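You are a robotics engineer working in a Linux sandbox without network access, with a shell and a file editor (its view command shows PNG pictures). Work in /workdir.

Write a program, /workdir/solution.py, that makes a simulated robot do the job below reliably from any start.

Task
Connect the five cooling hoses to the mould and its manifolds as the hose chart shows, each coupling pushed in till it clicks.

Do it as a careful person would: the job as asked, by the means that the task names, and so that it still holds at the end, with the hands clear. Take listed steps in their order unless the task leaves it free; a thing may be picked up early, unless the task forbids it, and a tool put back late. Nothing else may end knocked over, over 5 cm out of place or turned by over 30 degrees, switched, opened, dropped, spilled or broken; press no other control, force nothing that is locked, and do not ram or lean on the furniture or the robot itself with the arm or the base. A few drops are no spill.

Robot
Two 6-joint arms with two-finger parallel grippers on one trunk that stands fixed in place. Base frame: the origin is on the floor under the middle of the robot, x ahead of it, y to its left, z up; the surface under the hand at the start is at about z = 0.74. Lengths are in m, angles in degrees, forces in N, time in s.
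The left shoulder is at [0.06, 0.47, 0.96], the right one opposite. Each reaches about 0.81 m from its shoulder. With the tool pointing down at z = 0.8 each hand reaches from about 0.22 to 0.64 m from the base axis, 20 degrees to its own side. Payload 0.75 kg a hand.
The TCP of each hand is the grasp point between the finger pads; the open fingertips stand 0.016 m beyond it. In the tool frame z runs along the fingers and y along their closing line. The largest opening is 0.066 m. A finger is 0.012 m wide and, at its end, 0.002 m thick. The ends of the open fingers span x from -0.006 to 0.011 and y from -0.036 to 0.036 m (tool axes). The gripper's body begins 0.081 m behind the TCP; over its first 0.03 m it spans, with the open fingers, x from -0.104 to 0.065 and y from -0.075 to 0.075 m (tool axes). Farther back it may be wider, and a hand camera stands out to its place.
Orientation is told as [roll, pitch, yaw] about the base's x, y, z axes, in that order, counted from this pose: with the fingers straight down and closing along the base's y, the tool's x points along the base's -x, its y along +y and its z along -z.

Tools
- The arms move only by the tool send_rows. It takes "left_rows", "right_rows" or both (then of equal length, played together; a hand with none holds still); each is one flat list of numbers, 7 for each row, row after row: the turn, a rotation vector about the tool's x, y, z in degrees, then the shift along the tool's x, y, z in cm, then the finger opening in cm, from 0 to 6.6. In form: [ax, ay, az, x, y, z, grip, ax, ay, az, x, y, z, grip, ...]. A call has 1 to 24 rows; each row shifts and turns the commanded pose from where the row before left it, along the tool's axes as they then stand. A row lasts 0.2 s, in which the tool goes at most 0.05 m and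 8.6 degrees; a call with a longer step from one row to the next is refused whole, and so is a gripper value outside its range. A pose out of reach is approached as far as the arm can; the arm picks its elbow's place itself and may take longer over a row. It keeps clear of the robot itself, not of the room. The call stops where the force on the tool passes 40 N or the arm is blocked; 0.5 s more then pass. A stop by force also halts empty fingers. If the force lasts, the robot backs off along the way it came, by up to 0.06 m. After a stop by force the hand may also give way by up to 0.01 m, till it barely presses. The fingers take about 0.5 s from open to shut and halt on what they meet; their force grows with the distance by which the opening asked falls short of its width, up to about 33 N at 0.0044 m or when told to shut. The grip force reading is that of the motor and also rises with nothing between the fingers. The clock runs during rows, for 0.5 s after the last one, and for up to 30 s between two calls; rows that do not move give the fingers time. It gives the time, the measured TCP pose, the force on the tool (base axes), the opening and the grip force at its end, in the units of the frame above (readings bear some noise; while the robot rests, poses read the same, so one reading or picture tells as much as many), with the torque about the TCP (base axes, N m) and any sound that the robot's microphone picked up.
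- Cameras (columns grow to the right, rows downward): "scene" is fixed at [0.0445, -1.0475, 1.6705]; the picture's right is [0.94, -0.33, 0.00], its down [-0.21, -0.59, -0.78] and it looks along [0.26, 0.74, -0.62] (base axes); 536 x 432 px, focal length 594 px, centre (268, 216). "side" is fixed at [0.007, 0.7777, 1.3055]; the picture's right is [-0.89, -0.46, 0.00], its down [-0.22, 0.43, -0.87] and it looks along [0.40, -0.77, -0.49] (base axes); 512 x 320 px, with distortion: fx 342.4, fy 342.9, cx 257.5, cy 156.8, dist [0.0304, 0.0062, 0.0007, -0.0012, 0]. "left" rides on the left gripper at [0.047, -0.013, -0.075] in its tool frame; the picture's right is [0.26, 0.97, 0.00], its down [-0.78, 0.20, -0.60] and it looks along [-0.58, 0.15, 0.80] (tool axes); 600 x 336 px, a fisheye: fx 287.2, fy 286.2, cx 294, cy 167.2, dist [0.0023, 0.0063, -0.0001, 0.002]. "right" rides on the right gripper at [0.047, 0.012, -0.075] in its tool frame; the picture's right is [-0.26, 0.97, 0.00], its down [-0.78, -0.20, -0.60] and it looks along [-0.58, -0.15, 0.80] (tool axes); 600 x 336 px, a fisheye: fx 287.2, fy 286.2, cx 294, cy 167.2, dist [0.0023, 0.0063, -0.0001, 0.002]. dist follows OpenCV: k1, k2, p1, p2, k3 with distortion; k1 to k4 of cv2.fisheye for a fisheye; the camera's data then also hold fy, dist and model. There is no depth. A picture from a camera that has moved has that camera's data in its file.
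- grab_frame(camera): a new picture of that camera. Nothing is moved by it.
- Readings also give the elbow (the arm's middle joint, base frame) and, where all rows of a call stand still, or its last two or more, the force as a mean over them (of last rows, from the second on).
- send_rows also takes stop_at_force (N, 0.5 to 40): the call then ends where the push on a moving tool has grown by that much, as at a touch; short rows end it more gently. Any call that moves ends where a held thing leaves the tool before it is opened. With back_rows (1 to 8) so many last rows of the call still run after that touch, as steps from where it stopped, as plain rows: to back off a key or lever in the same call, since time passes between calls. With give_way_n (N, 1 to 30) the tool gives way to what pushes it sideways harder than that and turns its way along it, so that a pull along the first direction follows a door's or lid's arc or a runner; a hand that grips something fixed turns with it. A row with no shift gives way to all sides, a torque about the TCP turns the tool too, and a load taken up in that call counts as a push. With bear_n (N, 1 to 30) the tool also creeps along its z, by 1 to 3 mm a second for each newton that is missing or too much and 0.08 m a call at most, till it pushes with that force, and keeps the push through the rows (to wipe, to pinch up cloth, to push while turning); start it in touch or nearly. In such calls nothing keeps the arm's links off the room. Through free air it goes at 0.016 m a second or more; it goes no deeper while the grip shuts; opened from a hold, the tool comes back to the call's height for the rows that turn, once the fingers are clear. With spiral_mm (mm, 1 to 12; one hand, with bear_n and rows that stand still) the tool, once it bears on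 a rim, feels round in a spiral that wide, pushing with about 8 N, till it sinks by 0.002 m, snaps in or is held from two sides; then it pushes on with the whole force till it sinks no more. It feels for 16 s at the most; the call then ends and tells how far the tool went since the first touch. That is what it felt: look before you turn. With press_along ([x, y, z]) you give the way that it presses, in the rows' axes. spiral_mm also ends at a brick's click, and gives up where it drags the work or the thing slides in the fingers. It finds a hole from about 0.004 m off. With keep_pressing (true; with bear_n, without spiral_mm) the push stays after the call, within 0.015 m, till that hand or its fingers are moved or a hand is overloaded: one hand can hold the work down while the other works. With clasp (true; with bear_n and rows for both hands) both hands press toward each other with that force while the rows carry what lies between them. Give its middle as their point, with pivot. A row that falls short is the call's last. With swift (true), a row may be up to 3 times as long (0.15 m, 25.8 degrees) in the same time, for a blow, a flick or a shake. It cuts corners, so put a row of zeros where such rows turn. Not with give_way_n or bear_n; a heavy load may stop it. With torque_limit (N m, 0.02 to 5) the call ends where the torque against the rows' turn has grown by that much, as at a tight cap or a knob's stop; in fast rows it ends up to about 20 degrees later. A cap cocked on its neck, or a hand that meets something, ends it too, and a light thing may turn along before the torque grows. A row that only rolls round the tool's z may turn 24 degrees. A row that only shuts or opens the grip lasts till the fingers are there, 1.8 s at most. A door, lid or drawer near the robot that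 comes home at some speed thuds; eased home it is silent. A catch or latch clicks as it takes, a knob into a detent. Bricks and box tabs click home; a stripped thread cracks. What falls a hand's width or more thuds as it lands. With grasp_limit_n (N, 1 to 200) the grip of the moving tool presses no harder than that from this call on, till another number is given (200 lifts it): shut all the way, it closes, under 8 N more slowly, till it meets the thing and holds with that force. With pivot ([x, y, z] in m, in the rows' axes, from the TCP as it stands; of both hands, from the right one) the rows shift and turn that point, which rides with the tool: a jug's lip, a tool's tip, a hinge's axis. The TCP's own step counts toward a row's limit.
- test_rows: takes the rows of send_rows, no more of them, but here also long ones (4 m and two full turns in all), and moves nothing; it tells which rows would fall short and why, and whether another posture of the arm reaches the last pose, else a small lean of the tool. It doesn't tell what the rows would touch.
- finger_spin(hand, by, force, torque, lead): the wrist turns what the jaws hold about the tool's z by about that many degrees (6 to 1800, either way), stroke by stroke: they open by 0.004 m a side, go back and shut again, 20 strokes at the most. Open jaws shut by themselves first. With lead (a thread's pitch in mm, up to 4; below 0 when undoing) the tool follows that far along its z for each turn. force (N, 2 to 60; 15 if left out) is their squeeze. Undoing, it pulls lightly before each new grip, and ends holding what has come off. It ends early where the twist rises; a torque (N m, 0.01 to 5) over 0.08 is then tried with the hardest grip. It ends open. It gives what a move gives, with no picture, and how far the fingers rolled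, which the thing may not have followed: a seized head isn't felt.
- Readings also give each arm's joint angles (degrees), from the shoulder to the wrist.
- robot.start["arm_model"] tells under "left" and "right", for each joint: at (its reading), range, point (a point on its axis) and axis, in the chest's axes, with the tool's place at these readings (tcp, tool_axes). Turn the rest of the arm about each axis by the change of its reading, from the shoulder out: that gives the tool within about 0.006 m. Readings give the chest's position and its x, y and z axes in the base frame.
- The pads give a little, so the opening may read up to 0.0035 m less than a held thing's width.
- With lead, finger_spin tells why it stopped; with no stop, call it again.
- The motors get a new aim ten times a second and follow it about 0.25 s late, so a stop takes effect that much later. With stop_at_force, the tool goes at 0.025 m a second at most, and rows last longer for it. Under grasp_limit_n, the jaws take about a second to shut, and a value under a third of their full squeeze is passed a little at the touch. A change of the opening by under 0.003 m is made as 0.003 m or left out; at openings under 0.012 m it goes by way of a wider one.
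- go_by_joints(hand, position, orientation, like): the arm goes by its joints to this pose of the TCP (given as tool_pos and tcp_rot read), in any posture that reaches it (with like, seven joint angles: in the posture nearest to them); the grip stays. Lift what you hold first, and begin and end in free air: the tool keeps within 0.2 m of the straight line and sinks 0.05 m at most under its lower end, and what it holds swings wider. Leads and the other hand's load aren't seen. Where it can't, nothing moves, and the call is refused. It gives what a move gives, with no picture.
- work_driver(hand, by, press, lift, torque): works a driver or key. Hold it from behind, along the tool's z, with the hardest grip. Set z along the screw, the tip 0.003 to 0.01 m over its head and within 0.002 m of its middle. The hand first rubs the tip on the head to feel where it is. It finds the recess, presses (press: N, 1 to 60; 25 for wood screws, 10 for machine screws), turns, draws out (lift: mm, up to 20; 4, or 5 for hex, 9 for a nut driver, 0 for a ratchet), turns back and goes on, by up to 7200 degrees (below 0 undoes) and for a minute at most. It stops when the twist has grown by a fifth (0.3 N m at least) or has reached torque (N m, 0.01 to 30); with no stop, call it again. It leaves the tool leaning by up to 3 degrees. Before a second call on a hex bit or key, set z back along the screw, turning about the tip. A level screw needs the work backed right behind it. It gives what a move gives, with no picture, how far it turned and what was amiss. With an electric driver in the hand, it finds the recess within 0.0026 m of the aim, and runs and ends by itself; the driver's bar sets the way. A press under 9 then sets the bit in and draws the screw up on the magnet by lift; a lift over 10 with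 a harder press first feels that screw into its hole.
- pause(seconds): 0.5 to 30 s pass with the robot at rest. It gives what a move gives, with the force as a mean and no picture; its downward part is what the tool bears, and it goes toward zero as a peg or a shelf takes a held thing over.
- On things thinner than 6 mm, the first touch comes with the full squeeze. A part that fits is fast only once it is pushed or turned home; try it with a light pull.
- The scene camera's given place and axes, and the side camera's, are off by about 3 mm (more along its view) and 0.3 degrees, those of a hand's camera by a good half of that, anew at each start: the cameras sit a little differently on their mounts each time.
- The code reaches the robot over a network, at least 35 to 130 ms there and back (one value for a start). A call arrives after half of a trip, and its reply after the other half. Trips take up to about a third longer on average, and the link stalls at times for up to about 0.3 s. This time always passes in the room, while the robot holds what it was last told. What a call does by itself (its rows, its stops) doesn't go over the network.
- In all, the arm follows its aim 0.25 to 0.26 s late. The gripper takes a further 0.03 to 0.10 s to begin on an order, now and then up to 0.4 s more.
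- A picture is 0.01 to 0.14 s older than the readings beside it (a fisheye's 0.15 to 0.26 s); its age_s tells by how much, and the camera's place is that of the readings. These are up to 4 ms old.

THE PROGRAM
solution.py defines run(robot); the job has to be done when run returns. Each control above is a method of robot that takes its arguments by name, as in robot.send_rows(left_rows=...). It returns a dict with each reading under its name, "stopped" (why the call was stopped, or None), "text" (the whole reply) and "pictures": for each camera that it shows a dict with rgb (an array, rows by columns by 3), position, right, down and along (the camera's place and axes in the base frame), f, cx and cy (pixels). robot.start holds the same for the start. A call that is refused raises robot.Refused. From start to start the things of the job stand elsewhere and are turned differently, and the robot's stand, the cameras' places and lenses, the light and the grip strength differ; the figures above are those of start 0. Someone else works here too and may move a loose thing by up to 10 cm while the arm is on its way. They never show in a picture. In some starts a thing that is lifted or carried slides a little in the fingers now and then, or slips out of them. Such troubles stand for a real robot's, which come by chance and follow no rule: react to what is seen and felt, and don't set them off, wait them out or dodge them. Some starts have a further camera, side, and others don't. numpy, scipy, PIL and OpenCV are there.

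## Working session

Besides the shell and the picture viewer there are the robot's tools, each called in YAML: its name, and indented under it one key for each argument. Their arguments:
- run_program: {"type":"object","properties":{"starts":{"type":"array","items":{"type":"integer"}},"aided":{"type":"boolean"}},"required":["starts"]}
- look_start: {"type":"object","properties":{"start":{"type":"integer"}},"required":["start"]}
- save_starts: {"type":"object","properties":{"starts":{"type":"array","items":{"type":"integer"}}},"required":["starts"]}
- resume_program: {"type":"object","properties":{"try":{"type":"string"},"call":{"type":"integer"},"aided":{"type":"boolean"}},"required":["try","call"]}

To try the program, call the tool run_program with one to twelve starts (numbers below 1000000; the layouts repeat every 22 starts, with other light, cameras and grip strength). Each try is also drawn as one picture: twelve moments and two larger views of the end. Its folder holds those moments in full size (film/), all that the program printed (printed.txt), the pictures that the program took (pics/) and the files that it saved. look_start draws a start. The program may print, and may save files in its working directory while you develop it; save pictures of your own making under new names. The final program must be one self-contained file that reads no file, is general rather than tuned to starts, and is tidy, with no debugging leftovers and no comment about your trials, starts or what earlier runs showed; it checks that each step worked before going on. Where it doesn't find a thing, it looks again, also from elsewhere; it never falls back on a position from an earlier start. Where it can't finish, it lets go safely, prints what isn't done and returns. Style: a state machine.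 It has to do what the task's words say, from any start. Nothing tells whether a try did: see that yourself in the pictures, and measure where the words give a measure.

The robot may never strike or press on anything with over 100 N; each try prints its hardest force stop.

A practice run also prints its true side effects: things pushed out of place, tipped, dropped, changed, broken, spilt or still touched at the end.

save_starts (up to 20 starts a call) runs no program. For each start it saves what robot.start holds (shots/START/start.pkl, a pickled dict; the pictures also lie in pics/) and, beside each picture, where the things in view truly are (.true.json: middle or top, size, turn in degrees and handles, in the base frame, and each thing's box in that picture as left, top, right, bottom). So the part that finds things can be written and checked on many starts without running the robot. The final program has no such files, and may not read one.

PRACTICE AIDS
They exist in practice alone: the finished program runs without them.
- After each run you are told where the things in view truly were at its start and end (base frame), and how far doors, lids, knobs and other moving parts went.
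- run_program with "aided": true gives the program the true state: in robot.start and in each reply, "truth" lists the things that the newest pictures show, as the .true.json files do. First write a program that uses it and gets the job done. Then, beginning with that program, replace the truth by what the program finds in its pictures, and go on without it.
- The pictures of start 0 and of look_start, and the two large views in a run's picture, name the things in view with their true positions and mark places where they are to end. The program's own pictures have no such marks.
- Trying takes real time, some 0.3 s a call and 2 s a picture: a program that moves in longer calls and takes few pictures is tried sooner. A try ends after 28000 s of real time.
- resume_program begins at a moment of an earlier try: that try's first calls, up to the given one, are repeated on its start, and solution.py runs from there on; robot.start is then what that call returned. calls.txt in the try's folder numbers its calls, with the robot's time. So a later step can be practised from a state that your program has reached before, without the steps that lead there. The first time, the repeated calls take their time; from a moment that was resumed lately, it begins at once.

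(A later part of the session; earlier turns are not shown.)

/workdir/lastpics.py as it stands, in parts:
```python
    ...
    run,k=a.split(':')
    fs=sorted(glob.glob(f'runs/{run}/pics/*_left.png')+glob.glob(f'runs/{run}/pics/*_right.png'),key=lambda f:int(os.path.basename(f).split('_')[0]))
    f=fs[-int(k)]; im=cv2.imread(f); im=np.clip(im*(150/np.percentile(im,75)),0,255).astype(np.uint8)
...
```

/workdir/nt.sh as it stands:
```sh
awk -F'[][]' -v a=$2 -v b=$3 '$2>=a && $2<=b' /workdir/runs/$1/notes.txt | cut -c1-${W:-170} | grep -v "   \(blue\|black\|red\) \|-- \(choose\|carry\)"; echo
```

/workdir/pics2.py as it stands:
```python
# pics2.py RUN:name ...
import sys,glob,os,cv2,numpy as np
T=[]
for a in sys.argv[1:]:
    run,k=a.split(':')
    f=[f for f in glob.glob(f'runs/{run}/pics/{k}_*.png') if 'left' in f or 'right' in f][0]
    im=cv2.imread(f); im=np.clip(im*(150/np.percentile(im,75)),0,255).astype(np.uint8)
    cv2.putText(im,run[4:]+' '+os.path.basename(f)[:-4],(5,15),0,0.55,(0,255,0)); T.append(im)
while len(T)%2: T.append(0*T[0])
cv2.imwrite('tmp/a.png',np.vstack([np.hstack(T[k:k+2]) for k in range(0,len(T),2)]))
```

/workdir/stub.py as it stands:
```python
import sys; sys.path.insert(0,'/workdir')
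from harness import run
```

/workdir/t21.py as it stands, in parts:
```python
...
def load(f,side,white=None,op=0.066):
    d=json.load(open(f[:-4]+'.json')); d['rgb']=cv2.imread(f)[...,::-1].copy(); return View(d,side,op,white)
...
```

View /workdir/tmp/a.png

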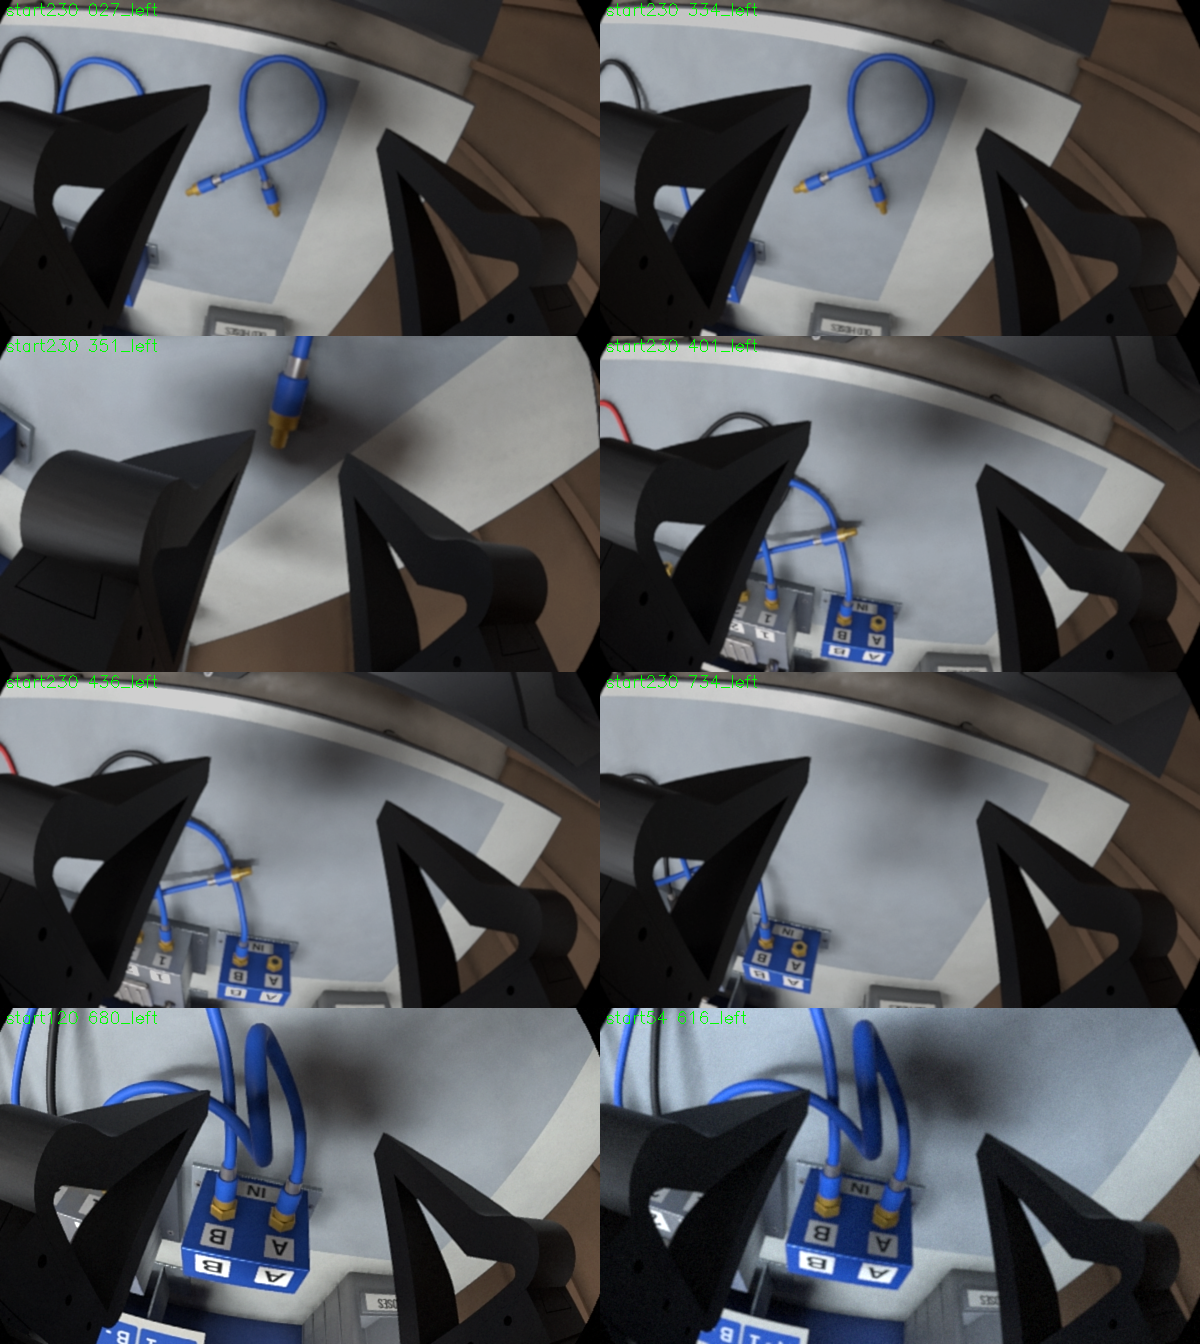

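```bash
cd /workdir && cmp solution.py final_v5.py && echo same
```

```text
same
```

run_program:
  starts: [232,233,234,235,236,237,238,239,240,241]

```text
start 232: the program ran to its end; ended at 1123 s after 850 calls; force stops 6, the hardest at 40 N; side effects: none; picture: runs/044_start232/film.png
truly, at the start (base frame, m): blue hose middle [0.263, 0.338, 0.745]; blue coupling middle [0.386, 0.369, 0.748], turned -105.0 degrees; blue coupling middle [0.356, 0.253, 0.748], turned -105.0 degrees; blue hose middle [0.267, 0.122, 0.747]; blue coupling middle [0.375, 0.183, 0.748], turned -88.0 degrees; blue coupling middle [0.382, 0.069, 0.748], turned -89.0 degrees; black hose middle [0.303, 0.06, 0.745]; black coupling middle [0.418, 0.114, 0.748], turned -93.0 degrees; black coupling middle [0.411, -0.006, 0.748], turned -93.0 degrees; red hose middle [0.31, -0.178, 0.745]; red coupling middle [0.397, -0.086, 0.748], turned -72.0 degrees; red coupling middle [0.434, -0.2, 0.748], turned -72.0 degrees; red hose middle [0.359, -0.41, 0.745]; red coupling middle [0.428, -0.304, 0.748], turned -61.0 degrees; red coupling middle [0.486, -0.409, 0.748], turned -61.0 degrees
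truly, at the end (base frame, m): blue hose middle [0.405, 0.236, 0.774]; blue coupling middle [0.513, 0.312, 0.79], turned -90.0 degrees; blue coupling middle [0.513, 0.163, 0.79], turned -90.0 degrees; blue hose middle [0.408, 0.168, 0.774]; blue coupling middle [0.513, 0.265, 0.79], turned -89.0 degrees; blue coupling middle [0.513, 0.073, 0.79], turned -91.0 degrees; black hose middle [0.405, 0.051, 0.767]; black coupling middle [0.513, 0.117, 0.79], turned -90.0 degrees; black coupling middle [0.513, -0.017, 0.789], turned -90.0 degrees; red hose middle [0.409, -0.069, 0.773]; red coupling middle [0.513, 0.027, 0.79], turned -90.0 degrees; red coupling middle [0.513, -0.165, 0.79], turned -90.0 degrees; red hose middle [0.405, -0.137, 0.774]; red coupling middle [0.513, -0.063, 0.79], turned -89.0 degrees; red coupling middle [0.513, -0.212, 0.79], turned -90.0 degrees
Setback: the coupling did not click
Setback: the coupling did not click
All five hoses are connected.

start 233: the program ran to its end; ended at 808 s after 606 calls; force stops 1, the hardest at 40 N; side effects: none; picture: runs/044_start233/film.png
truly, at the start (base frame, m): blue hose middle [0.385, 0.485, 0.745]; blue coupling middle [0.511, 0.499, 0.748], turned -112.0 degrees; blue coupling middle [0.467, 0.388, 0.748], turned -112.0 degrees; blue hose middle [0.362, 0.303, 0.745]; blue coupling middle [0.488, 0.32, 0.748], turned -111.0 degrees; blue coupling middle [0.445, 0.208, 0.748], turned -111.0 degrees; black hose middle [0.313, 0.023, 0.745]; black coupling middle [0.414, 0.099, 0.748], turned -82.0 degrees; black coupling middle [0.432, -0.02, 0.748], turned -82.0 degrees; red hose middle [0.359, -0.165, 0.745]; red coupling middle [0.422, -0.057, 0.748], turned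 -61.0 degrees; red coupling middle [0.498, -0.188, 0.748], turned -78.0 degrees; red hose middle [0.362, -0.153, 0.752]; red coupling middle [0.485, -0.134, 0.748], turned -109.0 degrees; red coupling middle [0.448, -0.246, 0.749], turned -110.0 degrees
truly, at the end (base frame, m): blue hose middle [0.404, 0.236, 0.777]; blue coupling middle [0.513, 0.312, 0.79], turned -90.0 degrees; blue coupling middle [0.513, 0.162, 0.79], turned -90.0 degrees; blue hose middle [0.408, 0.168, 0.776]; blue coupling middle [0.513, 0.265, 0.79], turned -90.0 degrees; blue coupling middle [0.513, 0.072, 0.79], turned -90.0 degrees; black hose middle [0.405, 0.051, 0.77]; black coupling middle [0.513, 0.117, 0.79], turned -90.0 degrees; black coupling middle [0.513, -0.018, 0.79], turned -90.0 degrees; red hose middle [0.405, -0.138, 0.773]; red coupling middle [0.513, -0.063, 0.79], turned -90.0 degrees; red coupling middle [0.513, -0.212, 0.79], turned -89.0 degrees; red hose middle [0.408, -0.068, 0.773]; red coupling middle [0.511, 0.027, 0.79], turned -90.0 degrees; red coupling middle [0.513, -0.165, 0.79], turned -91.0 degrees
All five hoses are connected.

start 234: the program ran to its end; ended at 724 s after 570 calls; force stops 0; side effects: none; picture: runs/044_start234/film.png
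truly, at the start (base frame, m): blue hose middle [0.37, 0.478, 0.745]; blue coupling middle [0.491, 0.516, 0.748], turned -101.0 degrees; blue coupling middle [0.468, 0.398, 0.748], turned -101.0 degrees; blue hose middle [0.27, 0.11, 0.748]; blue coupling middle [0.372, 0.178, 0.748], turned -83.0 degrees; blue coupling middle [0.389, 0.069, 0.748], turned -84.0 degrees; black hose middle [0.327, 0.057, 0.745]; black coupling middle [0.442, 0.109, 0.748], turned -94.0 degrees; black coupling middle [0.434, -0.01, 0.748], turned -94.0 degrees; red hose middle [0.342, -0.132, 0.745]; red coupling middle [0.454, -0.075, 0.748], turned -91.0 degrees; red coupling middle [0.452, -0.195, 0.748], turned -91.0 degrees; red hose middle [0.248, -0.18, 0.748]; red coupling middle [0.37, -0.143, 0.748], turned -99.0 degrees; red coupling middle [0.345, -0.261, 0.748], turned -103.0 degrees
truly, at the end (base frame, m): blue hose middle [0.404, 0.236, 0.776]; blue coupling middle [0.513, 0.312, 0.79], turned -90.0 degrees; blue coupling middle [0.513, 0.162, 0.79], turned -90.0 degrees; blue hose middle [0.408, 0.168, 0.775]; blue coupling middle [0.513, 0.265, 0.79], turned -90.0 degrees; blue coupling middle [0.513, 0.073, 0.79], turned -90.0 degrees; black hose middle [0.405, 0.051, 0.769]; black coupling middle [0.513, 0.118, 0.79], turned -90.0 degrees; black coupling middle [0.513, -0.017, 0.79], turned -90.0 degrees; red hose middle [0.406, -0.137, 0.77]; red coupling middle [0.513, -0.062, 0.79], turned -90.0 degrees; red coupling middle [0.513, -0.212, 0.79], turned -90.0 degrees; red hose middle [0.408, -0.068, 0.776]; red coupling middle [0.513, 0.028, 0.79], turned -90.0 degrees; red coupling middle [0.513, -0.165, 0.79], turned -90.0 degrees
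All five hoses are connected.

start 235: the program ran to its end; ended at 1684 s after 1224 calls; force stops 0; side effects: none; picture: runs/044_start235/film.png
truly, at the start (base frame, m): blue hose middle [0.34, 0.203, 0.745]; blue coupling middle [0.383, 0.316, 0.748], turned -52.0 degrees; blue coupling middle [0.471, 0.228, 0.748], turned -56.0 degrees; blue hose middle [0.309, 0.171, 0.748]; blue coupling middle [0.411, 0.23, 0.748], turned -86.0 degrees; blue coupling middle [0.422, 0.166, 0.748], turned -64.0 degrees; black hose middle [0.356, 0.054, 0.748]; black coupling middle [0.465, 0.096, 0.748], turned -102.0 degrees; black coupling middle [0.466, -0.025, 0.748], turned -104.0 degrees; red hose middle [0.301, 0.024, 0.745]; red coupling middle [0.429, 0.062, 0.748], turned -99.0 degrees; red coupling middle [0.388, -0.067, 0.748], turned -105.0 degrees; red hose middle [0.323, -0.192, 0.745]; red coupling middle [0.434, -0.13, 0.748], turned -89.0 degrees; red coupling middle [0.435, -0.25, 0.748], turned -89.0 degrees
truly, at the end (base frame, m): blue hose middle [0.405, 0.237, 0.772]; blue coupling middle [0.513, 0.312, 0.79], turned -90.0 degrees; blue coupling middle [0.513, 0.162, 0.79], turned -90.0 degrees; blue hose middle [0.408, 0.168, 0.777]; blue coupling middle [0.513, 0.265, 0.79], turned -90.0 degrees; blue coupling middle [0.513, 0.073, 0.79], turned -90.0 degrees; black hose middle [0.404, 0.05, 0.774]; black coupling middle [0.513, 0.118, 0.79], turned -90.0 degrees; black coupling middle [0.513, -0.018, 0.79], turned -90.0 degrees; red hose middle [0.409, -0.069, 0.772]; red coupling middle [0.513, 0.027, 0.79], turned -90.0 degrees; red coupling middle [0.513, -0.165, 0.79], turned -90.0 degrees; red hose middle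 [0.406, -0.137, 0.768]; red coupling middle [0.513, -0.063, 0.79], turned -90.0 degrees; red coupling middle [0.513, -0.212, 0.79], turned -90.0 degrees
Setback: the coupling cannot be brought before its port
Setback: the coupling cannot be brought before its port
Setback: the coupling cannot be brought before its port
Setback: the coupling cannot be brought before its port
Setback: the coupling did not click
All five hoses are connected.

start 236: the program ran to its end; ended at 822 s after 626 calls; force stops 0; side effects: none; picture: runs/044_start236/film.png
truly, at the start (base frame, m): blue hose middle [0.261, 0.334, 0.745]; blue coupling middle [0.323, 0.444, 0.748], turned -58.0 degrees; blue coupling middle [0.387, 0.343, 0.748], turned -58.0 degrees; blue hose middle [0.285, 0.116, 0.748]; blue coupling middle [0.408, 0.142, 0.748], turned -104.0 degrees; blue coupling middle [0.379, 0.035, 0.748], turned -103.0 degrees; black hose middle [0.348, 0.173, 0.745]; black coupling middle [0.465, 0.222, 0.748], turned -95.0 degrees; black coupling middle [0.454, 0.103, 0.748], turned -95.0 degrees; red hose middle [0.319, -0.044, 0.745]; red coupling middle [0.446, -0.045, 0.748], turned -119.0 degrees; red coupling middle [0.388, -0.15, 0.748], turned -119.0 degrees; red hose middle [0.349, -0.32, 0.745]; red coupling middle [0.434, -0.226, 0.748], turned -70.0 degrees; red coupling middle [0.474, -0.339, 0.748], turned -70.0 degrees
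truly, at the end (base frame, m): blue hose middle [0.407, 0.172, 0.779]; blue coupling middle [0.513, 0.265, 0.79], turned -90.0 degrees; blue coupling middle [0.513, 0.073, 0.79], turned -90.0 degrees; blue hose middle [0.412, 0.21, 0.776]; blue coupling middle [0.513, 0.312, 0.79], turned -89.0 degrees; blue coupling middle [0.512, 0.162, 0.79], turned -88.0 degrees; black hose middle [0.408, 0.066, 0.772]; black coupling middle [0.513, 0.117, 0.79], turned -89.0 degrees; black coupling middle [0.513, -0.017, 0.79], turned -91.0 degrees; red hose middle [0.41, -0.068, 0.769]; red coupling middle [0.513, 0.027, 0.79], turned -90.0 degrees; red coupling middle [0.513, -0.165, 0.79], turned -90.0 degrees; red hose middle [0.405, -0.136, 0.772]; red coupling middle [0.513, -0.062, 0.79], turned -90.0 degrees; red coupling middle [0.513, -0.212, 0.79], turned -90.0 degrees
All five hoses are connected.

start 237: the program ran to its end; ended at 980 s after 740 calls; force stops 3, the hardest at 40 N; side effects: none; picture: runs/044_start237/film.png
truly, at the start (base frame, m): blue hose middle [0.356, 0.47, 0.745]; blue coupling middle [0.472, 0.514, 0.748], turned -97.0 degrees; blue coupling middle [0.461, 0.395, 0.748], turned -102.0 degrees; blue hose middle [0.352, 0.332, 0.745]; blue coupling middle [0.482, 0.336, 0.748], turned -115.0 degrees; blue coupling middle [0.423, 0.231, 0.748], turned -116.0 degrees; black hose middle [0.34, -0.076, 0.745]; black coupling middle [0.44, -0.001, 0.748], turned -84.0 degrees; black coupling middle [0.46, -0.127, 0.748], turned -85.0 degrees; red hose middle [0.313, -0.081, 0.747]; red coupling middle [0.439, -0.08, 0.748], turned -114.0 degrees; red coupling middle [0.39, -0.175, 0.748], turned -113.0 degrees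; red hose middle [0.381, -0.284, 0.745]; red coupling middle [0.467, -0.191, 0.748], turned -71.0 degrees; red coupling middle [0.505, -0.305, 0.748], turned -71.0 degrees
truly, at the end (base frame, m): blue hose middle [0.404, 0.236, 0.775]; blue coupling middle [0.512, 0.312, 0.79], turned -90.0 degrees; blue coupling middle [0.513, 0.163, 0.79], turned -90.0 degrees; blue hose middle [0.408, 0.17, 0.773]; blue coupling middle [0.513, 0.265, 0.79], turned -90.0 degrees; blue coupling middle [0.513, 0.073, 0.79], turned -93.0 degrees; black hose middle [0.409, 0.032, 0.768]; black coupling middle [0.513, 0.117, 0.79], turned -90.0 degrees; black coupling middle [0.513, -0.018, 0.79], turned -90.0 degrees; red hose middle [0.412, -0.11, 0.772]; red coupling middle [0.513, -0.062, 0.79], turned -91.0 degrees; red coupling middle [0.513, -0.212, 0.79], turned -91.0 degrees; red hose middle [0.408, -0.069, 0.778]; red coupling middle [0.513, 0.027, 0.79], turned -90.0 degrees; red coupling middle [0.513, -0.165, 0.79], turned -90.0 degrees
Setback: the coupling has turned too far in the fingers
All five hoses are connected.

start 238: the program ran to its end; ended at 782 s after 600 calls; force stops 0; side effects: none; picture: runs/044_start238/film.png
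truly, at the start (base frame, m): blue hose middle [0.37, 0.536, 0.745]; blue coupling middle [0.494, 0.513, 0.748], turned -129.0 degrees; blue coupling middle [0.419, 0.419, 0.748], turned -129.0 degrees; blue hose middle [0.314, 0.33, 0.745]; blue coupling middle [0.429, 0.347, 0.748], turned -109.0 degrees; blue coupling middle [0.417, 0.274, 0.748], turned -91.0 degrees; black hose middle [0.328, 0.175, 0.745]; black coupling middle [0.456, 0.181, 0.748], turned -116.0 degrees; black coupling middle [0.4, 0.075, 0.748], turned -113.0 degrees; red hose middle [0.377, 0.003, 0.749]; red coupling middle [0.491, 0.068, 0.748], turned -93.0 degrees; red coupling middle [0.484, -0.051, 0.748], turned -93.0 degrees; red hose middle [0.346, -0.22, 0.745]; red coupling middle [0.471, -0.2, 0.748], turned -109.0 degrees; red coupling middle [0.431, -0.313, 0.748], turned -109.0 degrees
truly, at the end (base frame, m): blue hose middle [0.404, 0.287, 0.776]; blue coupling middle [0.513, 0.362, 0.79], turned -90.0 degrees; blue coupling middle [0.513, 0.213, 0.79], turned -90.0 degrees; blue hose middle [0.408, 0.218, 0.775]; blue coupling middle [0.513, 0.315, 0.79], turned -90.0 degrees; blue coupling middle [0.513, 0.123, 0.79], turned -90.0 degrees; black hose middle [0.404, 0.098, 0.775]; black coupling middle [0.513, 0.168, 0.79], turned -90.0 degrees; black coupling middle [0.513, 0.033, 0.79], turned -90.0 degrees; red hose middle [0.41, -0.025, 0.771]; red coupling middle [0.512, 0.077, 0.79], turned -89.0 degrees; red coupling middle [0.513, -0.115, 0.79], turned -90.0 degrees; red hose middle [0.405, -0.086, 0.773]; red coupling middle [0.513, -0.012, 0.79], turned -90.0 degrees; red coupling middle [0.513, -0.162, 0.79], turned -90.0 degrees
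All five hoses are connected.

start 239: the program ran to its end; ended at 761 s after 577 calls; force stops 0; side effects: none; picture: runs/044_start239/film.png
truly, at the start (base frame, m): blue hose middle [0.344, 0.49, 0.745]; blue coupling middle [0.469, 0.469, 0.748], turned -128.0 degrees; blue coupling middle [0.395, 0.374, 0.748], turned -128.0 degrees; blue hose middle [0.316, 0.19, 0.745]; blue coupling middle [0.385, 0.297, 0.748], turned -61.0 degrees; blue coupling middle [0.442, 0.192, 0.748], turned -61.0 degrees; black hose middle [0.305, 0.037, 0.748]; black coupling middle [0.382, 0.131, 0.748], turned -68.0 degrees; black coupling middle [0.43, 0.036, 0.748], turned -64.0 degrees; red hose middle [0.326, 0.001, 0.745]; red coupling middle [0.437, 0.065, 0.748], turned -86.0 degrees; red coupling middle [0.438, -0.054, 0.748], turned -87.0 degrees; red hose middle [0.316, -0.172, 0.745]; red coupling middle [0.441, -0.153, 0.748], turned -110.0 degrees; red coupling middle [0.4, -0.266, 0.748], turned -110.0 degrees
truly, at the end (base frame, m): blue hose middle [0.404, 0.236, 0.779]; blue coupling middle [0.513, 0.312, 0.79], turned -90.0 degrees; blue coupling middle [0.513, 0.163, 0.79], turned -90.0 degrees; blue hose middle [0.408, 0.169, 0.778]; blue coupling middle [0.513, 0.265, 0.79], turned -90.0 degrees; blue coupling middle [0.513, 0.073, 0.79], turned -90.0 degrees; black hose middle [0.404, 0.05, 0.774]; black coupling middle [0.513, 0.117, 0.79], turned -90.0 degrees; black coupling middle [0.513, -0.017, 0.79], turned -90.0 degrees; red hose middle [0.409, -0.069, 0.772]; red coupling middle [0.513, 0.027, 0.79], turned -89.0 degrees; red coupling middle [0.513, -0.165, 0.79], turned -90.0 degrees; red hose middle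 [0.406, -0.139, 0.768]; red coupling middle [0.513, -0.063, 0.789], turned -89.0 degrees; red coupling middle [0.513, -0.212, 0.79], turned -90.0 degrees
All five hoses are connected.

start 240: the program ran to its end; ended at 797 s after 639 calls; force stops 1, the hardest at 40 N; side effects: none; picture: runs/044_start240/film.png
truly, at the start (base frame, m): blue hose middle [0.312, 0.266, 0.745]; blue coupling middle [0.4, 0.356, 0.748], turned -72.0 degrees; blue coupling middle [0.436, 0.242, 0.748], turned -72.0 degrees; blue hose middle [0.369, 0.044, 0.745]; blue coupling middle [0.488, 0.086, 0.748], turned -99.0 degrees; blue coupling middle [0.47, -0.033, 0.748], turned -99.0 degrees; black hose middle [0.307, -0.021, 0.748]; black coupling middle [0.421, 0.033, 0.748], turned -90.0 degrees; black coupling middle [0.416, -0.079, 0.748], turned -91.0 degrees; red hose middle [0.313, -0.225, 0.745]; red coupling middle [0.422, -0.162, 0.748], turned -88.0 degrees; red coupling middle [0.426, -0.282, 0.748], turned -88.0 degrees; red hose middle [0.262, -0.37, 0.745]; red coupling middle [0.384, -0.339, 0.748], turned -104.0 degrees; red coupling middle [0.355, -0.455, 0.748], turned -104.0 degrees
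truly, at the end (base frame, m): blue hose middle [0.405, 0.136, 0.772]; blue coupling middle [0.513, 0.212, 0.79], turned -90.0 degrees; blue coupling middle [0.513, 0.062, 0.79], turned -90.0 degrees; blue hose middle [0.409, 0.07, 0.769]; blue coupling middle [0.513, 0.165, 0.79], turned -89.0 degrees; blue coupling middle [0.512, -0.027, 0.789], turned -92.0 degrees; black hose middle [0.405, -0.052, 0.77]; black coupling middle [0.513, 0.017, 0.79], turned -90.0 degrees; black coupling middle [0.513, -0.118, 0.79], turned -90.0 degrees; red hose middle [0.409, -0.169, 0.774]; red coupling middle [0.513, -0.073, 0.79], turned -90.0 degrees; red coupling middle [0.513, -0.265, 0.79], turned -90.0 degrees; red hose middle [0.404, -0.237, 0.775]; red coupling middle [0.513, -0.163, 0.79], turned -89.0 degrees; red coupling middle [0.513, -0.312, 0.79], turned -90.0 degrees
All five hoses are connected.

start 241: the program ran to its end; ended at 758 s after 600 calls; force stops 0; side effects: none; picture: runs/044_start241/film.png
truly, at the start (base frame, m): blue hose middle [0.381, 0.321, 0.745]; blue coupling middle [0.501, 0.359, 0.748], turned -101.0 degrees; blue coupling middle [0.479, 0.242, 0.748], turned -101.0 degrees; blue hose middle [0.315, 0.135, 0.745]; blue coupling middle [0.428, 0.191, 0.748], turned -92.0 degrees; blue coupling middle [0.425, 0.071, 0.748], turned -92.0 degrees; black hose middle [0.346, 0.001, 0.745]; black coupling middle [0.472, -0.014, 0.748], turned -125.0 degrees; black coupling middle [0.403, -0.112, 0.748], turned -125.0 degrees; red hose middle [0.31, -0.197, 0.745]; red coupling middle [0.432, -0.162, 0.748], turned -102.0 degrees; red coupling middle [0.407, -0.279, 0.748], turned -102.0 degrees; red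 hose middle [0.392, -0.408, 0.745]; red coupling middle [0.478, -0.315, 0.748], turned -71.0 degrees; red coupling middle [0.517, -0.429, 0.748], turned -71.0 degrees
truly, at the end (base frame, m): blue hose middle [0.405, 0.137, 0.775]; blue coupling middle [0.513, 0.212, 0.79], turned -90.0 degrees; blue coupling middle [0.513, 0.062, 0.79], turned -90.0 degrees; blue hose middle [0.409, 0.069, 0.773]; blue coupling middle [0.513, 0.165, 0.79], turned -90.0 degrees; blue coupling middle [0.513, -0.028, 0.79], turned -90.0 degrees; black hose middle [0.406, -0.052, 0.768]; black coupling middle [0.513, 0.018, 0.79], turned -90.0 degrees; black coupling middle [0.513, -0.118, 0.79], turned -90.0 degrees; red hose middle [0.408, -0.169, 0.775]; red coupling middle [0.513, -0.073, 0.79], turned -90.0 degrees; red coupling middle [0.513, -0.265, 0.79], turned -90.0 degrees; red hose middle [0.404, -0.236, 0.777]; red coupling middle [0.513, -0.163, 0.79], turned -90.0 degrees; red coupling middle [0.513, -0.312, 0.79], turned -90.0 degrees
All five hoses are connected.
```

```bash
cd /workdir; cmp solution.py final_v5.py && cat > gaps.py <<'E'
import glob,json,os,sys
run=sys.argv[1]; least=int(sys.argv[2])
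fs=sorted(glob.glob(f'runs/{run}/pics/*.json'),key=lambda f:int(os.path.basename(f).split('_')[0]))
fs=[f for f in fs if not os.path.basename(f).startswith('000')]
C=[l.split() for l in open(f'runs/{run}/calls.txt')]
g=[int(c[0]) for c in C if c[-1]=='grab_frame']
for k,(f,c) in enumerate(zip(fs,g)):
    p=json.load(open(f))['position']
    gap=(g[k+1]-c) if k+1<len(g) else 0
    if gap>=least and (p[2]<0.92): print(c,'+%d'%gap,os.path.basename(f)[:-5],'(%.0f,%.0f,%.0f)'%tuple(1e3*x for x in p),end=' | ')
print()
E
python3 gaps.py 044_start233 10; echo; python3 gaps.py 044_start235 6
```

```text
51 +24 063_left (407,101,850) | 108 +26 130_left (429,252,866) | 168 +26 197_left (412,56,855) | 227 +23 261_left (429,147,868) | 282 +24 320_left (428,297,867) | 338 +24 379_right (414,-52,851) | 420 +25 465_right (418,-200,860) | 476 +21 523_right (411,-14,851) | 524 +20 573_right (412,22,853) | 555 +10 605_right (392,-144,834) | 571 +22 622_right (411,-155,849) | 

38 +6 047_left (387,108,825) | 50 +24 061_left (413,108,850) | 92 +7 112_right (369,-242,840) | 155 +7 184_right (384,-242,846) | 194 +6 226_right (415,-212,853) | 216 +7 250_right (399,-223,832) | 280 +7 319_right (400,-208,834) | 345 +7 388_right (367,-194,835) | 378 +7 422_right (371,-196,834) | 417 +6 463_right (378,-214,846) | 439 +6 486_right (314,-37,831) | 466 +9 514_right (422,-150,858) | 481 +9 530_right (422,-152,857) | 496 +10 545_right (422,-153,857) | 529 +7 579_right (372,-217,833) | 542 +9 593_right (426,-197,861) | 571 +18 623_right (428,-199,861) | 609 +6 662_left (356,30,822) | 622 +22 675_left (417,27,850) | 660 +6 714_right (387,4,821) | 673 +22 728_right (407,-7,849) | 712 +6 768_left (362,127,824) | 725 +21 781_left (422,63,849) | 763 +6 820_left (414,178,827) | 775 +23 832_left (415,152,849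) | 815 +7 873_left (376,188,837) | 828 +27 887_left (425,255,861) | 872 +6 932_left (344,264,839) | 884 +23 944_left (421,302,859) | 926 +6 987_right (346,-55,835) | 938 +10 999_right (418,-150,859) | 954 +20 1015_right (420,-153,858) | 989 +7 1051_right (367,-112,821) | 1003 +23 1065_right (407,-50,849) | 1061 +30 1124_right (442,-152,883) | 1100 +27 1164_right (441,-199,885) | 1133 +21 1197_right (431,-199,858) | 1182 +29 1247_right (437,-200,881) | 
```

```bash
cd /workdir && ls runs/044_start235/pics/*right.png | sed 's/.*\///; s/_right.png//' | sort -n | sed -n 8,110p | tr '\n' ' '; python3 - <<'E'
import glob,json,os
fs=sorted(glob.glob('runs/044_start235/pics/*_right.json'),key=lambda f:int(os.path.basename(f).split('_')[0]))
print()
print(' '.join('%s(%.0f,%.0f,%.0f)'%(os.path.basename(f).split('_')[0],*(1e3*x for x in p)) for f in fs if (p:=json.load(open(f))['position'])[2]<0.92 and int(os.path.basename(f).split('_')[0])<640))
E
R=044_start235; python3 pics2.py $R:112 $R:184 $R:226 $R:319 $R:514 $R:593
```

```text
022 025 027 100 102 104 107 110 112 120 126 129 131 150 152 154 157 159 161 163 182 184 192 195 198 202 206 211 214 220 223 226 241 244 246 248 250 258 261 264 268 272 276 279 284 287 292 297 299 301 317 319 326 329 332 337 340 345 348 352 356 360 365 367 371 385 388 395 400 402 405 420 422 430 433 436 440 443 448 452 457 460 463 478 480 482 484 486 492 497 500 504 507 511 514 523 526 530 539 542 545 556 561 
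110(383,-243,875) 112(369,-242,840) 120(384,-241,852) 182(399,-240,880) 184(384,-242,846) 192(404,-198,866) 195(432,-198,865) 198(437,-196,868) 202(429,-198,869) 206(436,-196,865) 211(427,-198,868) 214(434,-195,863) 220(431,-198,867) 223(437,-196,864) 226(415,-212,853) 248(410,-217,872) 250(399,-223,832) 258(393,-199,856) 261(420,-197,858) 264(427,-195,859) 268(421,-199,861) 272(429,-195,861) 276(422,-200,862) 279(428,-196,861) 284(420,-198,861) 287(428,-194,859) 292(404,-185,846) 317(409,-202,871) 319(400,-208,834) 326(398,-198,860) 329(422,-197,858) 332(428,-196,859) 337(425,-200,858) 340(429,-197,854) 345(434,-198,866) 348(441,-195,859) 352(456,-200,882) 356(464,-198,879) 360(409,-187,867) 385(374,-189,871) 388(367,-194,835) 395(368,-191,845) 420(376,-189,873) 422(371,-196,834) 430(393,-202,856) 433(420,-196,856) 436(426,-194,854) 440(422,-199,857) 443(426,-194,853) 448(423,-198,857) 452(428,-195,856) 457(424,-198,858) 460(427,-195,855) 463(378,-214,846) 484(319,-31,872) 486(314,-37,831) 492(386,-153,854) 497(415,-149,859) 500(424,-151,860) 504(416,-149,858) 507(424,-149,858) 511(416,-150,859) 514(422,-150,858) 523(404,-152,854) 526(413,-152,858) 530(422,-152,857) 539(408,-149,856) 542(412,-153,856) 545(422,-153,857) 556(330,-68,846) 577(377,-214,877) 579(372,-217,833) 587(390,-200,857) 590(417,-197,860) 593(426,-197,861) 602(412,-195,858) 605(416,-198,860) 608(424,-199,860) 612(418,-199,861) 615(427,-199,861) 620(417,-198,862) 623(428,-199,861)
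```

View /workdir/tmp/a.png

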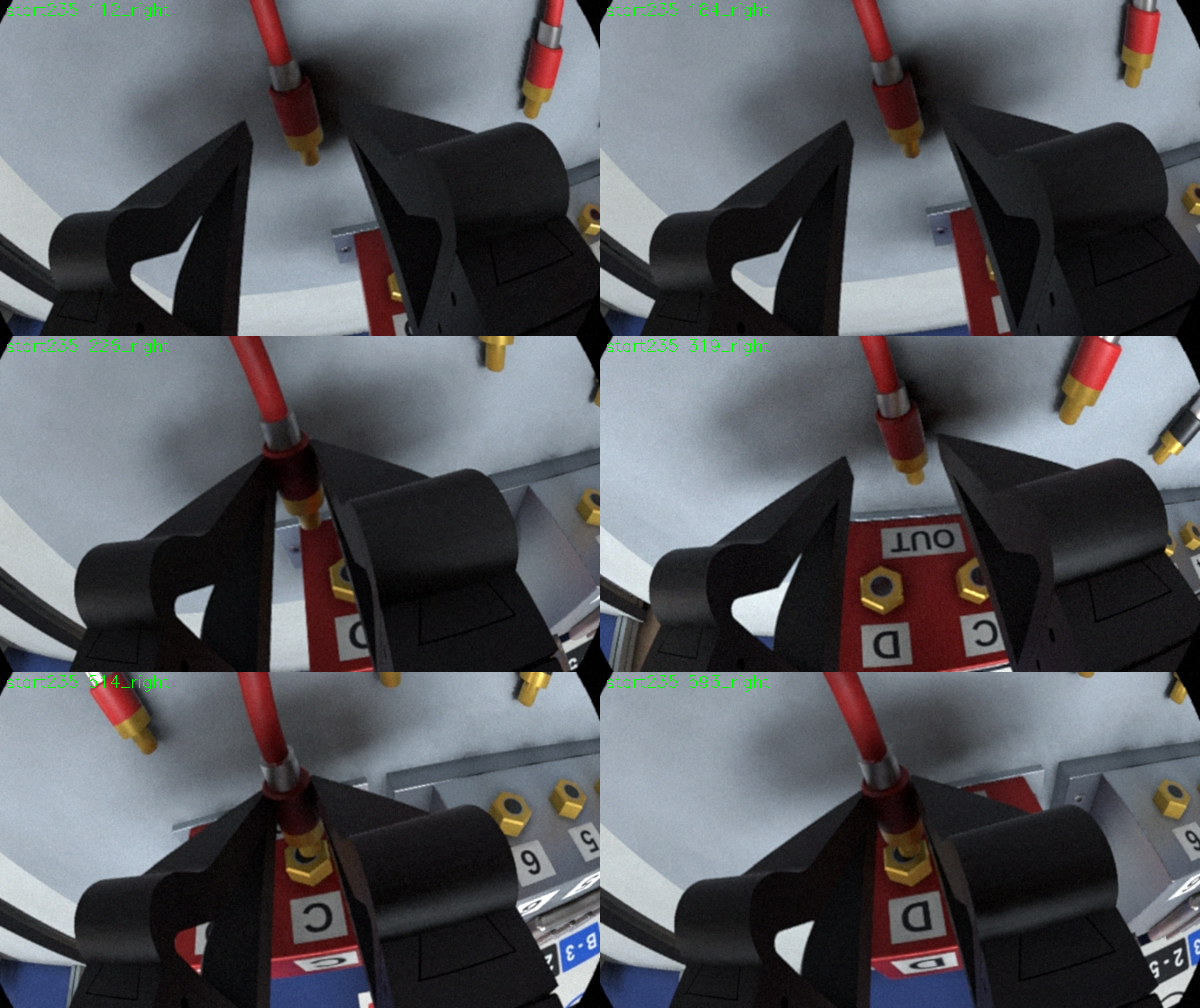

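```bash
cd /workdir && cp stub.py solution.py
```

```text
(no output)
```

run_program:
  starts: [235,233]

```text
start 235: the program ran to its end; ended at 1642 s after 1178 calls; force stops 0; side effects: none; picture: runs/045_start235/film.png
truly, at the start (base frame, m): blue hose middle [0.34, 0.203, 0.745]; blue coupling middle [0.383, 0.316, 0.748], turned -52.0 degrees; blue coupling middle [0.471, 0.228, 0.748], turned -56.0 degrees; blue hose middle [0.309, 0.171, 0.748]; blue coupling middle [0.411, 0.23, 0.748], turned -86.0 degrees; blue coupling middle [0.422, 0.166, 0.748], turned -64.0 degrees; black hose middle [0.356, 0.054, 0.748]; black coupling middle [0.465, 0.096, 0.748], turned -102.0 degrees; black coupling middle [0.466, -0.025, 0.748], turned -104.0 degrees; red hose middle [0.301, 0.024, 0.745]; red coupling middle [0.429, 0.062, 0.748], turned -99.0 degrees; red coupling middle [0.388, -0.067, 0.748], turned -105.0 degrees; red hose middle [0.323, -0.192, 0.745]; red coupling middle [0.434, -0.13, 0.748], turned -89.0 degrees; red coupling middle [0.435, -0.25, 0.748], turned -89.0 degrees
truly, at the end (base frame, m): blue hose middle [0.405, 0.236, 0.772]; blue coupling middle [0.513, 0.312, 0.79], turned -90.0 degrees; blue coupling middle [0.513, 0.162, 0.79], turned -89.0 degrees; blue hose middle [0.408, 0.168, 0.778]; blue coupling middle [0.513, 0.265, 0.79], turned -90.0 degrees; blue coupling middle [0.513, 0.073, 0.79], turned -90.0 degrees; black hose middle [0.404, 0.05, 0.774]; black coupling middle [0.513, 0.117, 0.79], turned -90.0 degrees; black coupling middle [0.513, -0.017, 0.79], turned -90.0 degrees; red hose middle [0.409, -0.068, 0.772]; red coupling middle [0.513, 0.027, 0.79], turned -90.0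 degrees; red coupling middle [0.513, -0.165, 0.79], turned -90.0 degrees; red hose middle [0.406, -0.137, 0.768]; red coupling middle [0.513, -0.063, 0.79], turned -90.0 degrees; red coupling middle [0.513, -0.212, 0.79], turned -90.0 degrees
[184] Setback: the coupling cannot be brought before its port
[242] Setback: the coupling cannot be brought before its port
[340] Setback: the coupling cannot be brought before its port
[400] Setback: the coupling cannot be brought before its port
[463] Setback: the coupling sticks in its port, but no click was heard
[572] Setback: the coupling did not click
[641] Setback: the coupling sticks in its port, but no click was heard
[1178] All five hoses are connected.
real 1028 s

start 233: the program ran to its end; ended at 856 s after 632 calls; force stops 1, the hardest at 40 N; side effects: none; picture: runs/045_start233/film.png
truly, at the start (base frame, m): blue hose middle [0.385, 0.485, 0.745]; blue coupling middle [0.511, 0.499, 0.748], turned -112.0 degrees; blue coupling middle [0.467, 0.388, 0.748], turned -112.0 degrees; blue hose middle [0.362, 0.303, 0.745]; blue coupling middle [0.488, 0.32, 0.748], turned -111.0 degrees; blue coupling middle [0.445, 0.208, 0.748], turned -111.0 degrees; black hose middle [0.313, 0.023, 0.745]; black coupling middle [0.414, 0.099, 0.748], turned -82.0 degrees; black coupling middle [0.432, -0.02, 0.748], turned -82.0 degrees; red hose middle [0.359, -0.165, 0.745]; red coupling middle [0.422, -0.057, 0.748], turned -61.0 degrees; red coupling middle [0.498, -0.188, 0.748], turned -78.0 degrees; red hose middle [0.362, -0.153, 0.752]; red coupling middle [0.485, -0.134, 0.748], turned -109.0 degrees; red coupling middle [0.448, -0.246, 0.749], turned -110.0 degrees
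truly, at the end (base frame, m): blue hose middle [0.404, 0.237, 0.777]; blue coupling middle [0.513, 0.312, 0.79], turned -90.0 degrees; blue coupling middle [0.513, 0.163, 0.79], turned -90.0 degrees; blue hose middle [0.408, 0.169, 0.775]; blue coupling middle [0.513, 0.265, 0.79], turned -90.0 degrees; blue coupling middle [0.513, 0.073, 0.79], turned -90.0 degrees; black hose middle [0.406, 0.052, 0.768]; black coupling middle [0.513, 0.118, 0.79], turned -90.0 degrees; black coupling middle [0.513, -0.018, 0.79], turned -89.0 degrees; red hose middle [0.405, -0.138, 0.771]; red coupling middle [0.513, -0.063, 0.789], turned -90.0 degrees; red coupling middle [0.513, -0.212, 0.789], turned -89.0 degrees; red hose middle [0.409, -0.068, 0.771]; red coupling middle [0.513, 0.028, 0.79], turned -90.0 degrees; red coupling middle [0.513, -0.165, 0.79], turned -90.0 degrees
[632] All five hoses are connected.
real 527 s
```

```bash
cd /workdir && cp final_v5.py solution.py; grep -n "Setback\|move " runs/045_start235/notes.txt | cut -c1-170
```

```text
11:[34] move left black [-70.3  46.1   8. ] 2 {'lean': 25, 'roll': 0, 'place': -0.006, 'opening': 0.034} roll 0 cost 0.06 None
60:[89] move right red [-101.2 -302.1    8. ] D {'lean': 9, 'roll': 0, 'place': -0.006, 'opening': 0.034} roll 0 cost 0.26 None
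80:[120] move right red [ -88.7 -298.2    8. ] D {'lean': 17, 'roll': 0, 'place': -0.006, 'opening': 0.034} roll 0 cost 0.25 None
99:[149] move right red [ -64.4 -273.3    8. ] D {'lean': 17, 'roll': 0, 'place': -0.006, 'opening': 0.034} roll 0 cost 0.21 None
136:[184] PRINT Setback: the coupling cannot be brought before its port
148:[206] move right red [ -57.8 -246.4    8. ] D {'lean': 17, 'roll': 0, 'place': -0.006, 'opening': 0.034} roll 0 cost 0.14 None
185:[242] PRINT Setback: the coupling cannot be brought before its port
197:[265] move right red [ -87.3 -244.7    8. ] D {'lean': 17, 'roll': 0, 'place': -0.006, 'opening': 0.034} roll 0 cost 0.14 None
217:[298] move right red [ -90.7 -248.4    8. ] D {'lean': 17, 'roll': 0, 'place': -0.006, 'opening': 0.034} roll 0 cost 0.14 None
260:[340] PRINT Setback: the coupling cannot be brought before its port
272:[360] move right red [-148.1 -115.9    8. ] C {'lean': 17, 'roll': 0, 'place': -0.006, 'opening': 0.034} roll 0 cost 0.10 None
315:[400] PRINT Setback: the coupling cannot be brought before its port
327:[420] move right red [-129.7 -126.8    8. ] C {'lean': 17, 'roll': 0, 'place': -0.006, 'opening': 0.034} roll 0 cost 0.10 None
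373:[463] PRINT Setback: the coupling sticks in its port, but no click was heard
384:[482] move right red [ -32.8 -177.9    8. ] C {'lean': 17, 'roll': 0, 'place': -0.006, 'opening': 0.034} roll 0 cost 0.60 None
478:[572] PRINT Setback: the coupling did not click
491:[593] move right red [ -81.1 -269.6    8. ] D {'lean': 9, 'roll': 0, 'place': -0.006, 'opening': 0.034} roll 0 cost 0.96 None
543:[641] PRINT Setback: the coupling sticks in its port, but no click was heard
555:[661] move right black [-61.9 -79.1   8. ] 5 {'lean': 25, 'roll': 0, 'place': -0.006, 'opening': 0.034} roll 0 cost 1.14 None
603:[713] move right red [ -84.8 -160.     8. ] 6 {'lean': 25, 'roll': 0, 'place': -0.006, 'opening': 0.034} roll 0 cost 0.49 None
660:[775] move right red [ -37.5 -244.1    8. ] D {'lean': 17, 'roll': 0, 'place': -0.006, 'opening': 0.034} roll 0 cost 0.64 None
721:[843] move left red [-106.3    4.3    8. ] 4 {'lean': 25, 'roll': 0, 'place': -0.006, 'opening': 0.034} roll -8 cost 0.95 None
770:[893] move left blue [-113.7  115.7    8. ] 3 {'lean': 25, 'roll': 0, 'place': -0.002, 'opening': 0.0235} roll 0 cost 1.08 None
816:[941] move left blue [-64.9 178.    8. ] 1 {'lean': 25, 'roll': 0, 'place': -0.006, 'opening': 0.034} roll 0 cost 0.06 None
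861:[989] move left blue [-112.   185.9    8. ] B {'lean': 17, 'roll': 0, 'place': -0.006, 'opening': 0.034} roll 0 cost 0.13 None
913:[1047] move left blue [-151.5  268.1    8. ] A {'lean': 17, 'roll': 0, 'place': -0.006, 'opening': 0.034} roll 0 cost 0.24 None
966:[1103] move right red [ -63.2 -196.6    8. ] C {'lean': 17, 'roll': 0, 'place': -0.006, 'opening': 0.034} roll 0 cost 2.10 None
```

```bash
cd /workdir && W=140 ./nt.sh 045_start235 89 242 | grep -v "loose\|plan"
```

```text
[89] move right red [-101.2 -302.1    8. ] D {'lean': 9, 'roll': 0, 'place': -0.006, 'opening': 0.034} roll 0 cost 0.26 None
[89] -- approach
[91]   seen [-15.1   0.1   0.5] 36 1.00 0
[92] -- pick
[93]   seen [2.1 0.8 0.3] 31 0.92 0
[94]   down [-2.9 -0.4 11.8] [-1.9 -0.1  4.2]
[95]   down [-3.6 -0.2  4.7] [-8.8 -6.3  8.7]
[96]   down [-3.1  0.1  4.4] [-17.5  -9.6  25.2]
[98]   shut 0.0146 [-1.6  0.1  4.8]
[98]   taken [-3.5  0.  16.4] [-0.99   0.     0.144]
[98] -- lay_down
[100]   held [-2.5 -0.1 10.8] [-0.99  -0.004  0.139] 18.3 SLID
[101] -- let_go
[103] -- survey
[120] move right red [ -88.7 -298.2    8. ] D {'lean': 17, 'roll': 0, 'place': -0.006, 'opening': 0.034} roll 0 cost 0.25 None
[120] -- approach
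[123]   seen [-9.5 -4.4  0.3] 36 1.00 0
[124] -- pick
[125]   seen [2.2 1.3 0.4] 27 0.80 0
[126]   down [-3.9 -3.8 10.4] [-4.6 -2.9  4.4]
[127]   down [-2.5 -2.9  5.5] [-11.2  -7.   11.4]
[129]   shut 0.0146 [-1.4 -3.3  5.8]
[129]   taken [-2.3  0.  18.2] [-0.959  0.     0.283]
[129] -- lay_down
[131]   held [-1.7 -0.2 16.3] [-0.963  0.007  0.271] 14.6 
[132] -- let_go
[134] -- survey
[149] move right red [ -64.4 -273.3    8. ] D {'lean': 17, 'roll': 0, 'place': -0.006, 'opening': 0.034} roll 0 cost 0.21 None
[149] -- approach
[151]   seen [-9.8 -4.4  0.1] 34 1.00 0
[152] -- pick
[153]   seen [1.6 2.3 0.3] 29 0.76 0
[154]   down [-4.6 -5.3 10.2] [-5.5 -3.2  3.8]
[155]   down [-1.  -1.9  4.8] [-6.  -3.7  4.6]
[156]   down [-0.3 -1.6  4. ] [-14.7  -8.8  15.8]
[158]   shut 0.0146 [-0.7 -2.4  4.4]
[158]   taken [-2.5  0.  16.7] [-0.963 -0.     0.27 ]
[159] -- aim
[160]   held [-0.2  0.  11.2] [-0.971  0.     0.238] 19.6 SLID
[161]   tip [-23.7  -0.3  -3.4] [ 1.     0.004 -0.008]
[162]   tip [-15.3   0.2  -1.3]
[163]   held [ 0.5 -0.1 10.8] [-0.965 -0.001  0.263] 14.6 
[164]   tip [-13.2   0.8  -2.7]
[165]   tip [-12.8   3.   -4.4]
[166]   held [ 0.  -0.2 11.4] [-0.968 -0.002  0.251] 13.5 
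[167]   tip [-11.8   5.   -6.1]
[168]   tip [-22.   -5.6   2.9] [ 1.     0.    -0.003]
[169]   tip [-22.4   0.6   1. ] [ 1.    -0.002 -0.008]
[170]   tip [-14.8  -0.6   0.4]
[171]   held [ 0.6  0.  10.8] [-0.965  0.003  0.261] 13.6 
[172]   tip [-13.3   0.5  -1.3]
[173]   tip [-12.8   4.2  -4.9]
[174]   held [ 0.7 -0.1 10.4] [-0.965 -0.004  0.264] 14.1 
[175]   tip [-12.6   5.2  -5.1]
[176]   tip [-22.   -5.3   5.3] [ 1.    -0.005 -0.003]
[177]   tip [-22.8  -0.3   0.8] [ 1.     0.    -0.004]
[178]   tip [-16.    0.6   1.3]
[179]   held [ 1.  -0.1 10. ] [-0.966 -0.003  0.26 ] 14.5 
[180]   tip [-13.7   2.3  -1.5]
[181]   tip [-13.6   5.   -3.9]
[182]   held [ 0.9 -0.  10.4] [-0.965  0.     0.263] 15.1 
[183]   tip [-12.6   6.5  -5.8]
[184]   tip [-23.2  -4.7   7.4] [ 1.     0.    -0.006]
[184] PRINT Setback: the coupling cannot be brought before its port
[184] -- recover
[184] -- lay_down
[186]   held [ 0.8 -0.1 10.6] [-0.969 -0.006  0.249] 17.9 
[187] -- let_go
[189] -- survey
[206] move right red [ -57.8 -246.4    8. ] D {'lean': 17, 'roll': 0, 'place': -0.006, 'opening': 0.034} roll 0 cost 0.14 None
[206] -- approach
[209]   seen [-10.   -4.6   0.3] 34 0.99 0
[210] -- pick
[211]   seen [1.4 1.  0. ] 28 0.83 0
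[212]   down [-4.9 -3.5 10.5] [-5.1 -4.7  4.2]
[213]   down [-1.5 -0.6  3.8] [-6.2 -4.3  3.9]
[214]   down [-0.9 -0.5  3.3] [-13.2  -8.4  12.4]
[216]   shut 0.0146 [-0.8 -0.3  3.4]
[216]   taken [-2.4  0.  15.7] [-0.962  0.     0.275]
[217] -- aim
[218]   held [-2.  -0.2 12.8] [-0.966  0.005  0.26 ] 20.2 
[219]   tip [-22.4   0.1  -1.3] [ 1.    -0.002 -0.002]
[220]   tip [-16.4  -0.1   0.1]
[221]   held [-2.3 -0.3 13.6] [-0.967 -0.003  0.255] 13.9 
[222]   tip [-11.4   1.   -0.9]
[223]   tip [-11.2   2.4  -3. ]
[224]   held [-0.5  0.  10.4] [-0.961  0.002  0.276] 14.2 SLID
[225]   tip [-12.9   5.7  -5.1]
[226]   tip [-22.   -5.9   3.2] [ 1.    -0.001  0.003]
[227]   tip [-22.8   0.6   1.6] [ 1.    -0.001 -0.006]
[228]   tip [-15.    0.5   0.8]
[229]   held [0.3 0.1 9.8] [-0.967 -0.009  0.254] 14.2 
[230]   tip [-14.4   2.   -1.2]
[231]   tip [-13.7   4.7  -4. ]
[232]   held [-0.6 -0.1 10.2] [-0.964  0.006  0.266] 10.0 
[233]   tip [-12.5   6.4  -5.7]
[234]   tip [-22.1  -6.1   6.2] [ 1.    -0.002 -0.006]
[235]   tip [-22.5  -1.9   1.5] [ 1.    -0.    -0.009]
[236]   tip [-14.1  -0.    2.5]
[237]   held [-0.  -0.   9.9] [-0.971 -0.005  0.24 ] 12.9 
[238]   tip [-14.3   1.    0.1]
[239]   tip [-13.7   4.3  -3.8]
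[240]   held [-0.1 -0.1  9.6] [-0.963  0.007  0.269] 10.8 
[241]   tip [-13.1   6.3  -5.7]
[242]   tip [-22.1  -6.3   7.4] [1.    0.001 0.001]
[242] PRINT Setback: the coupling cannot be brought before its port
[242] -- recover
[242] -- lay_down
```

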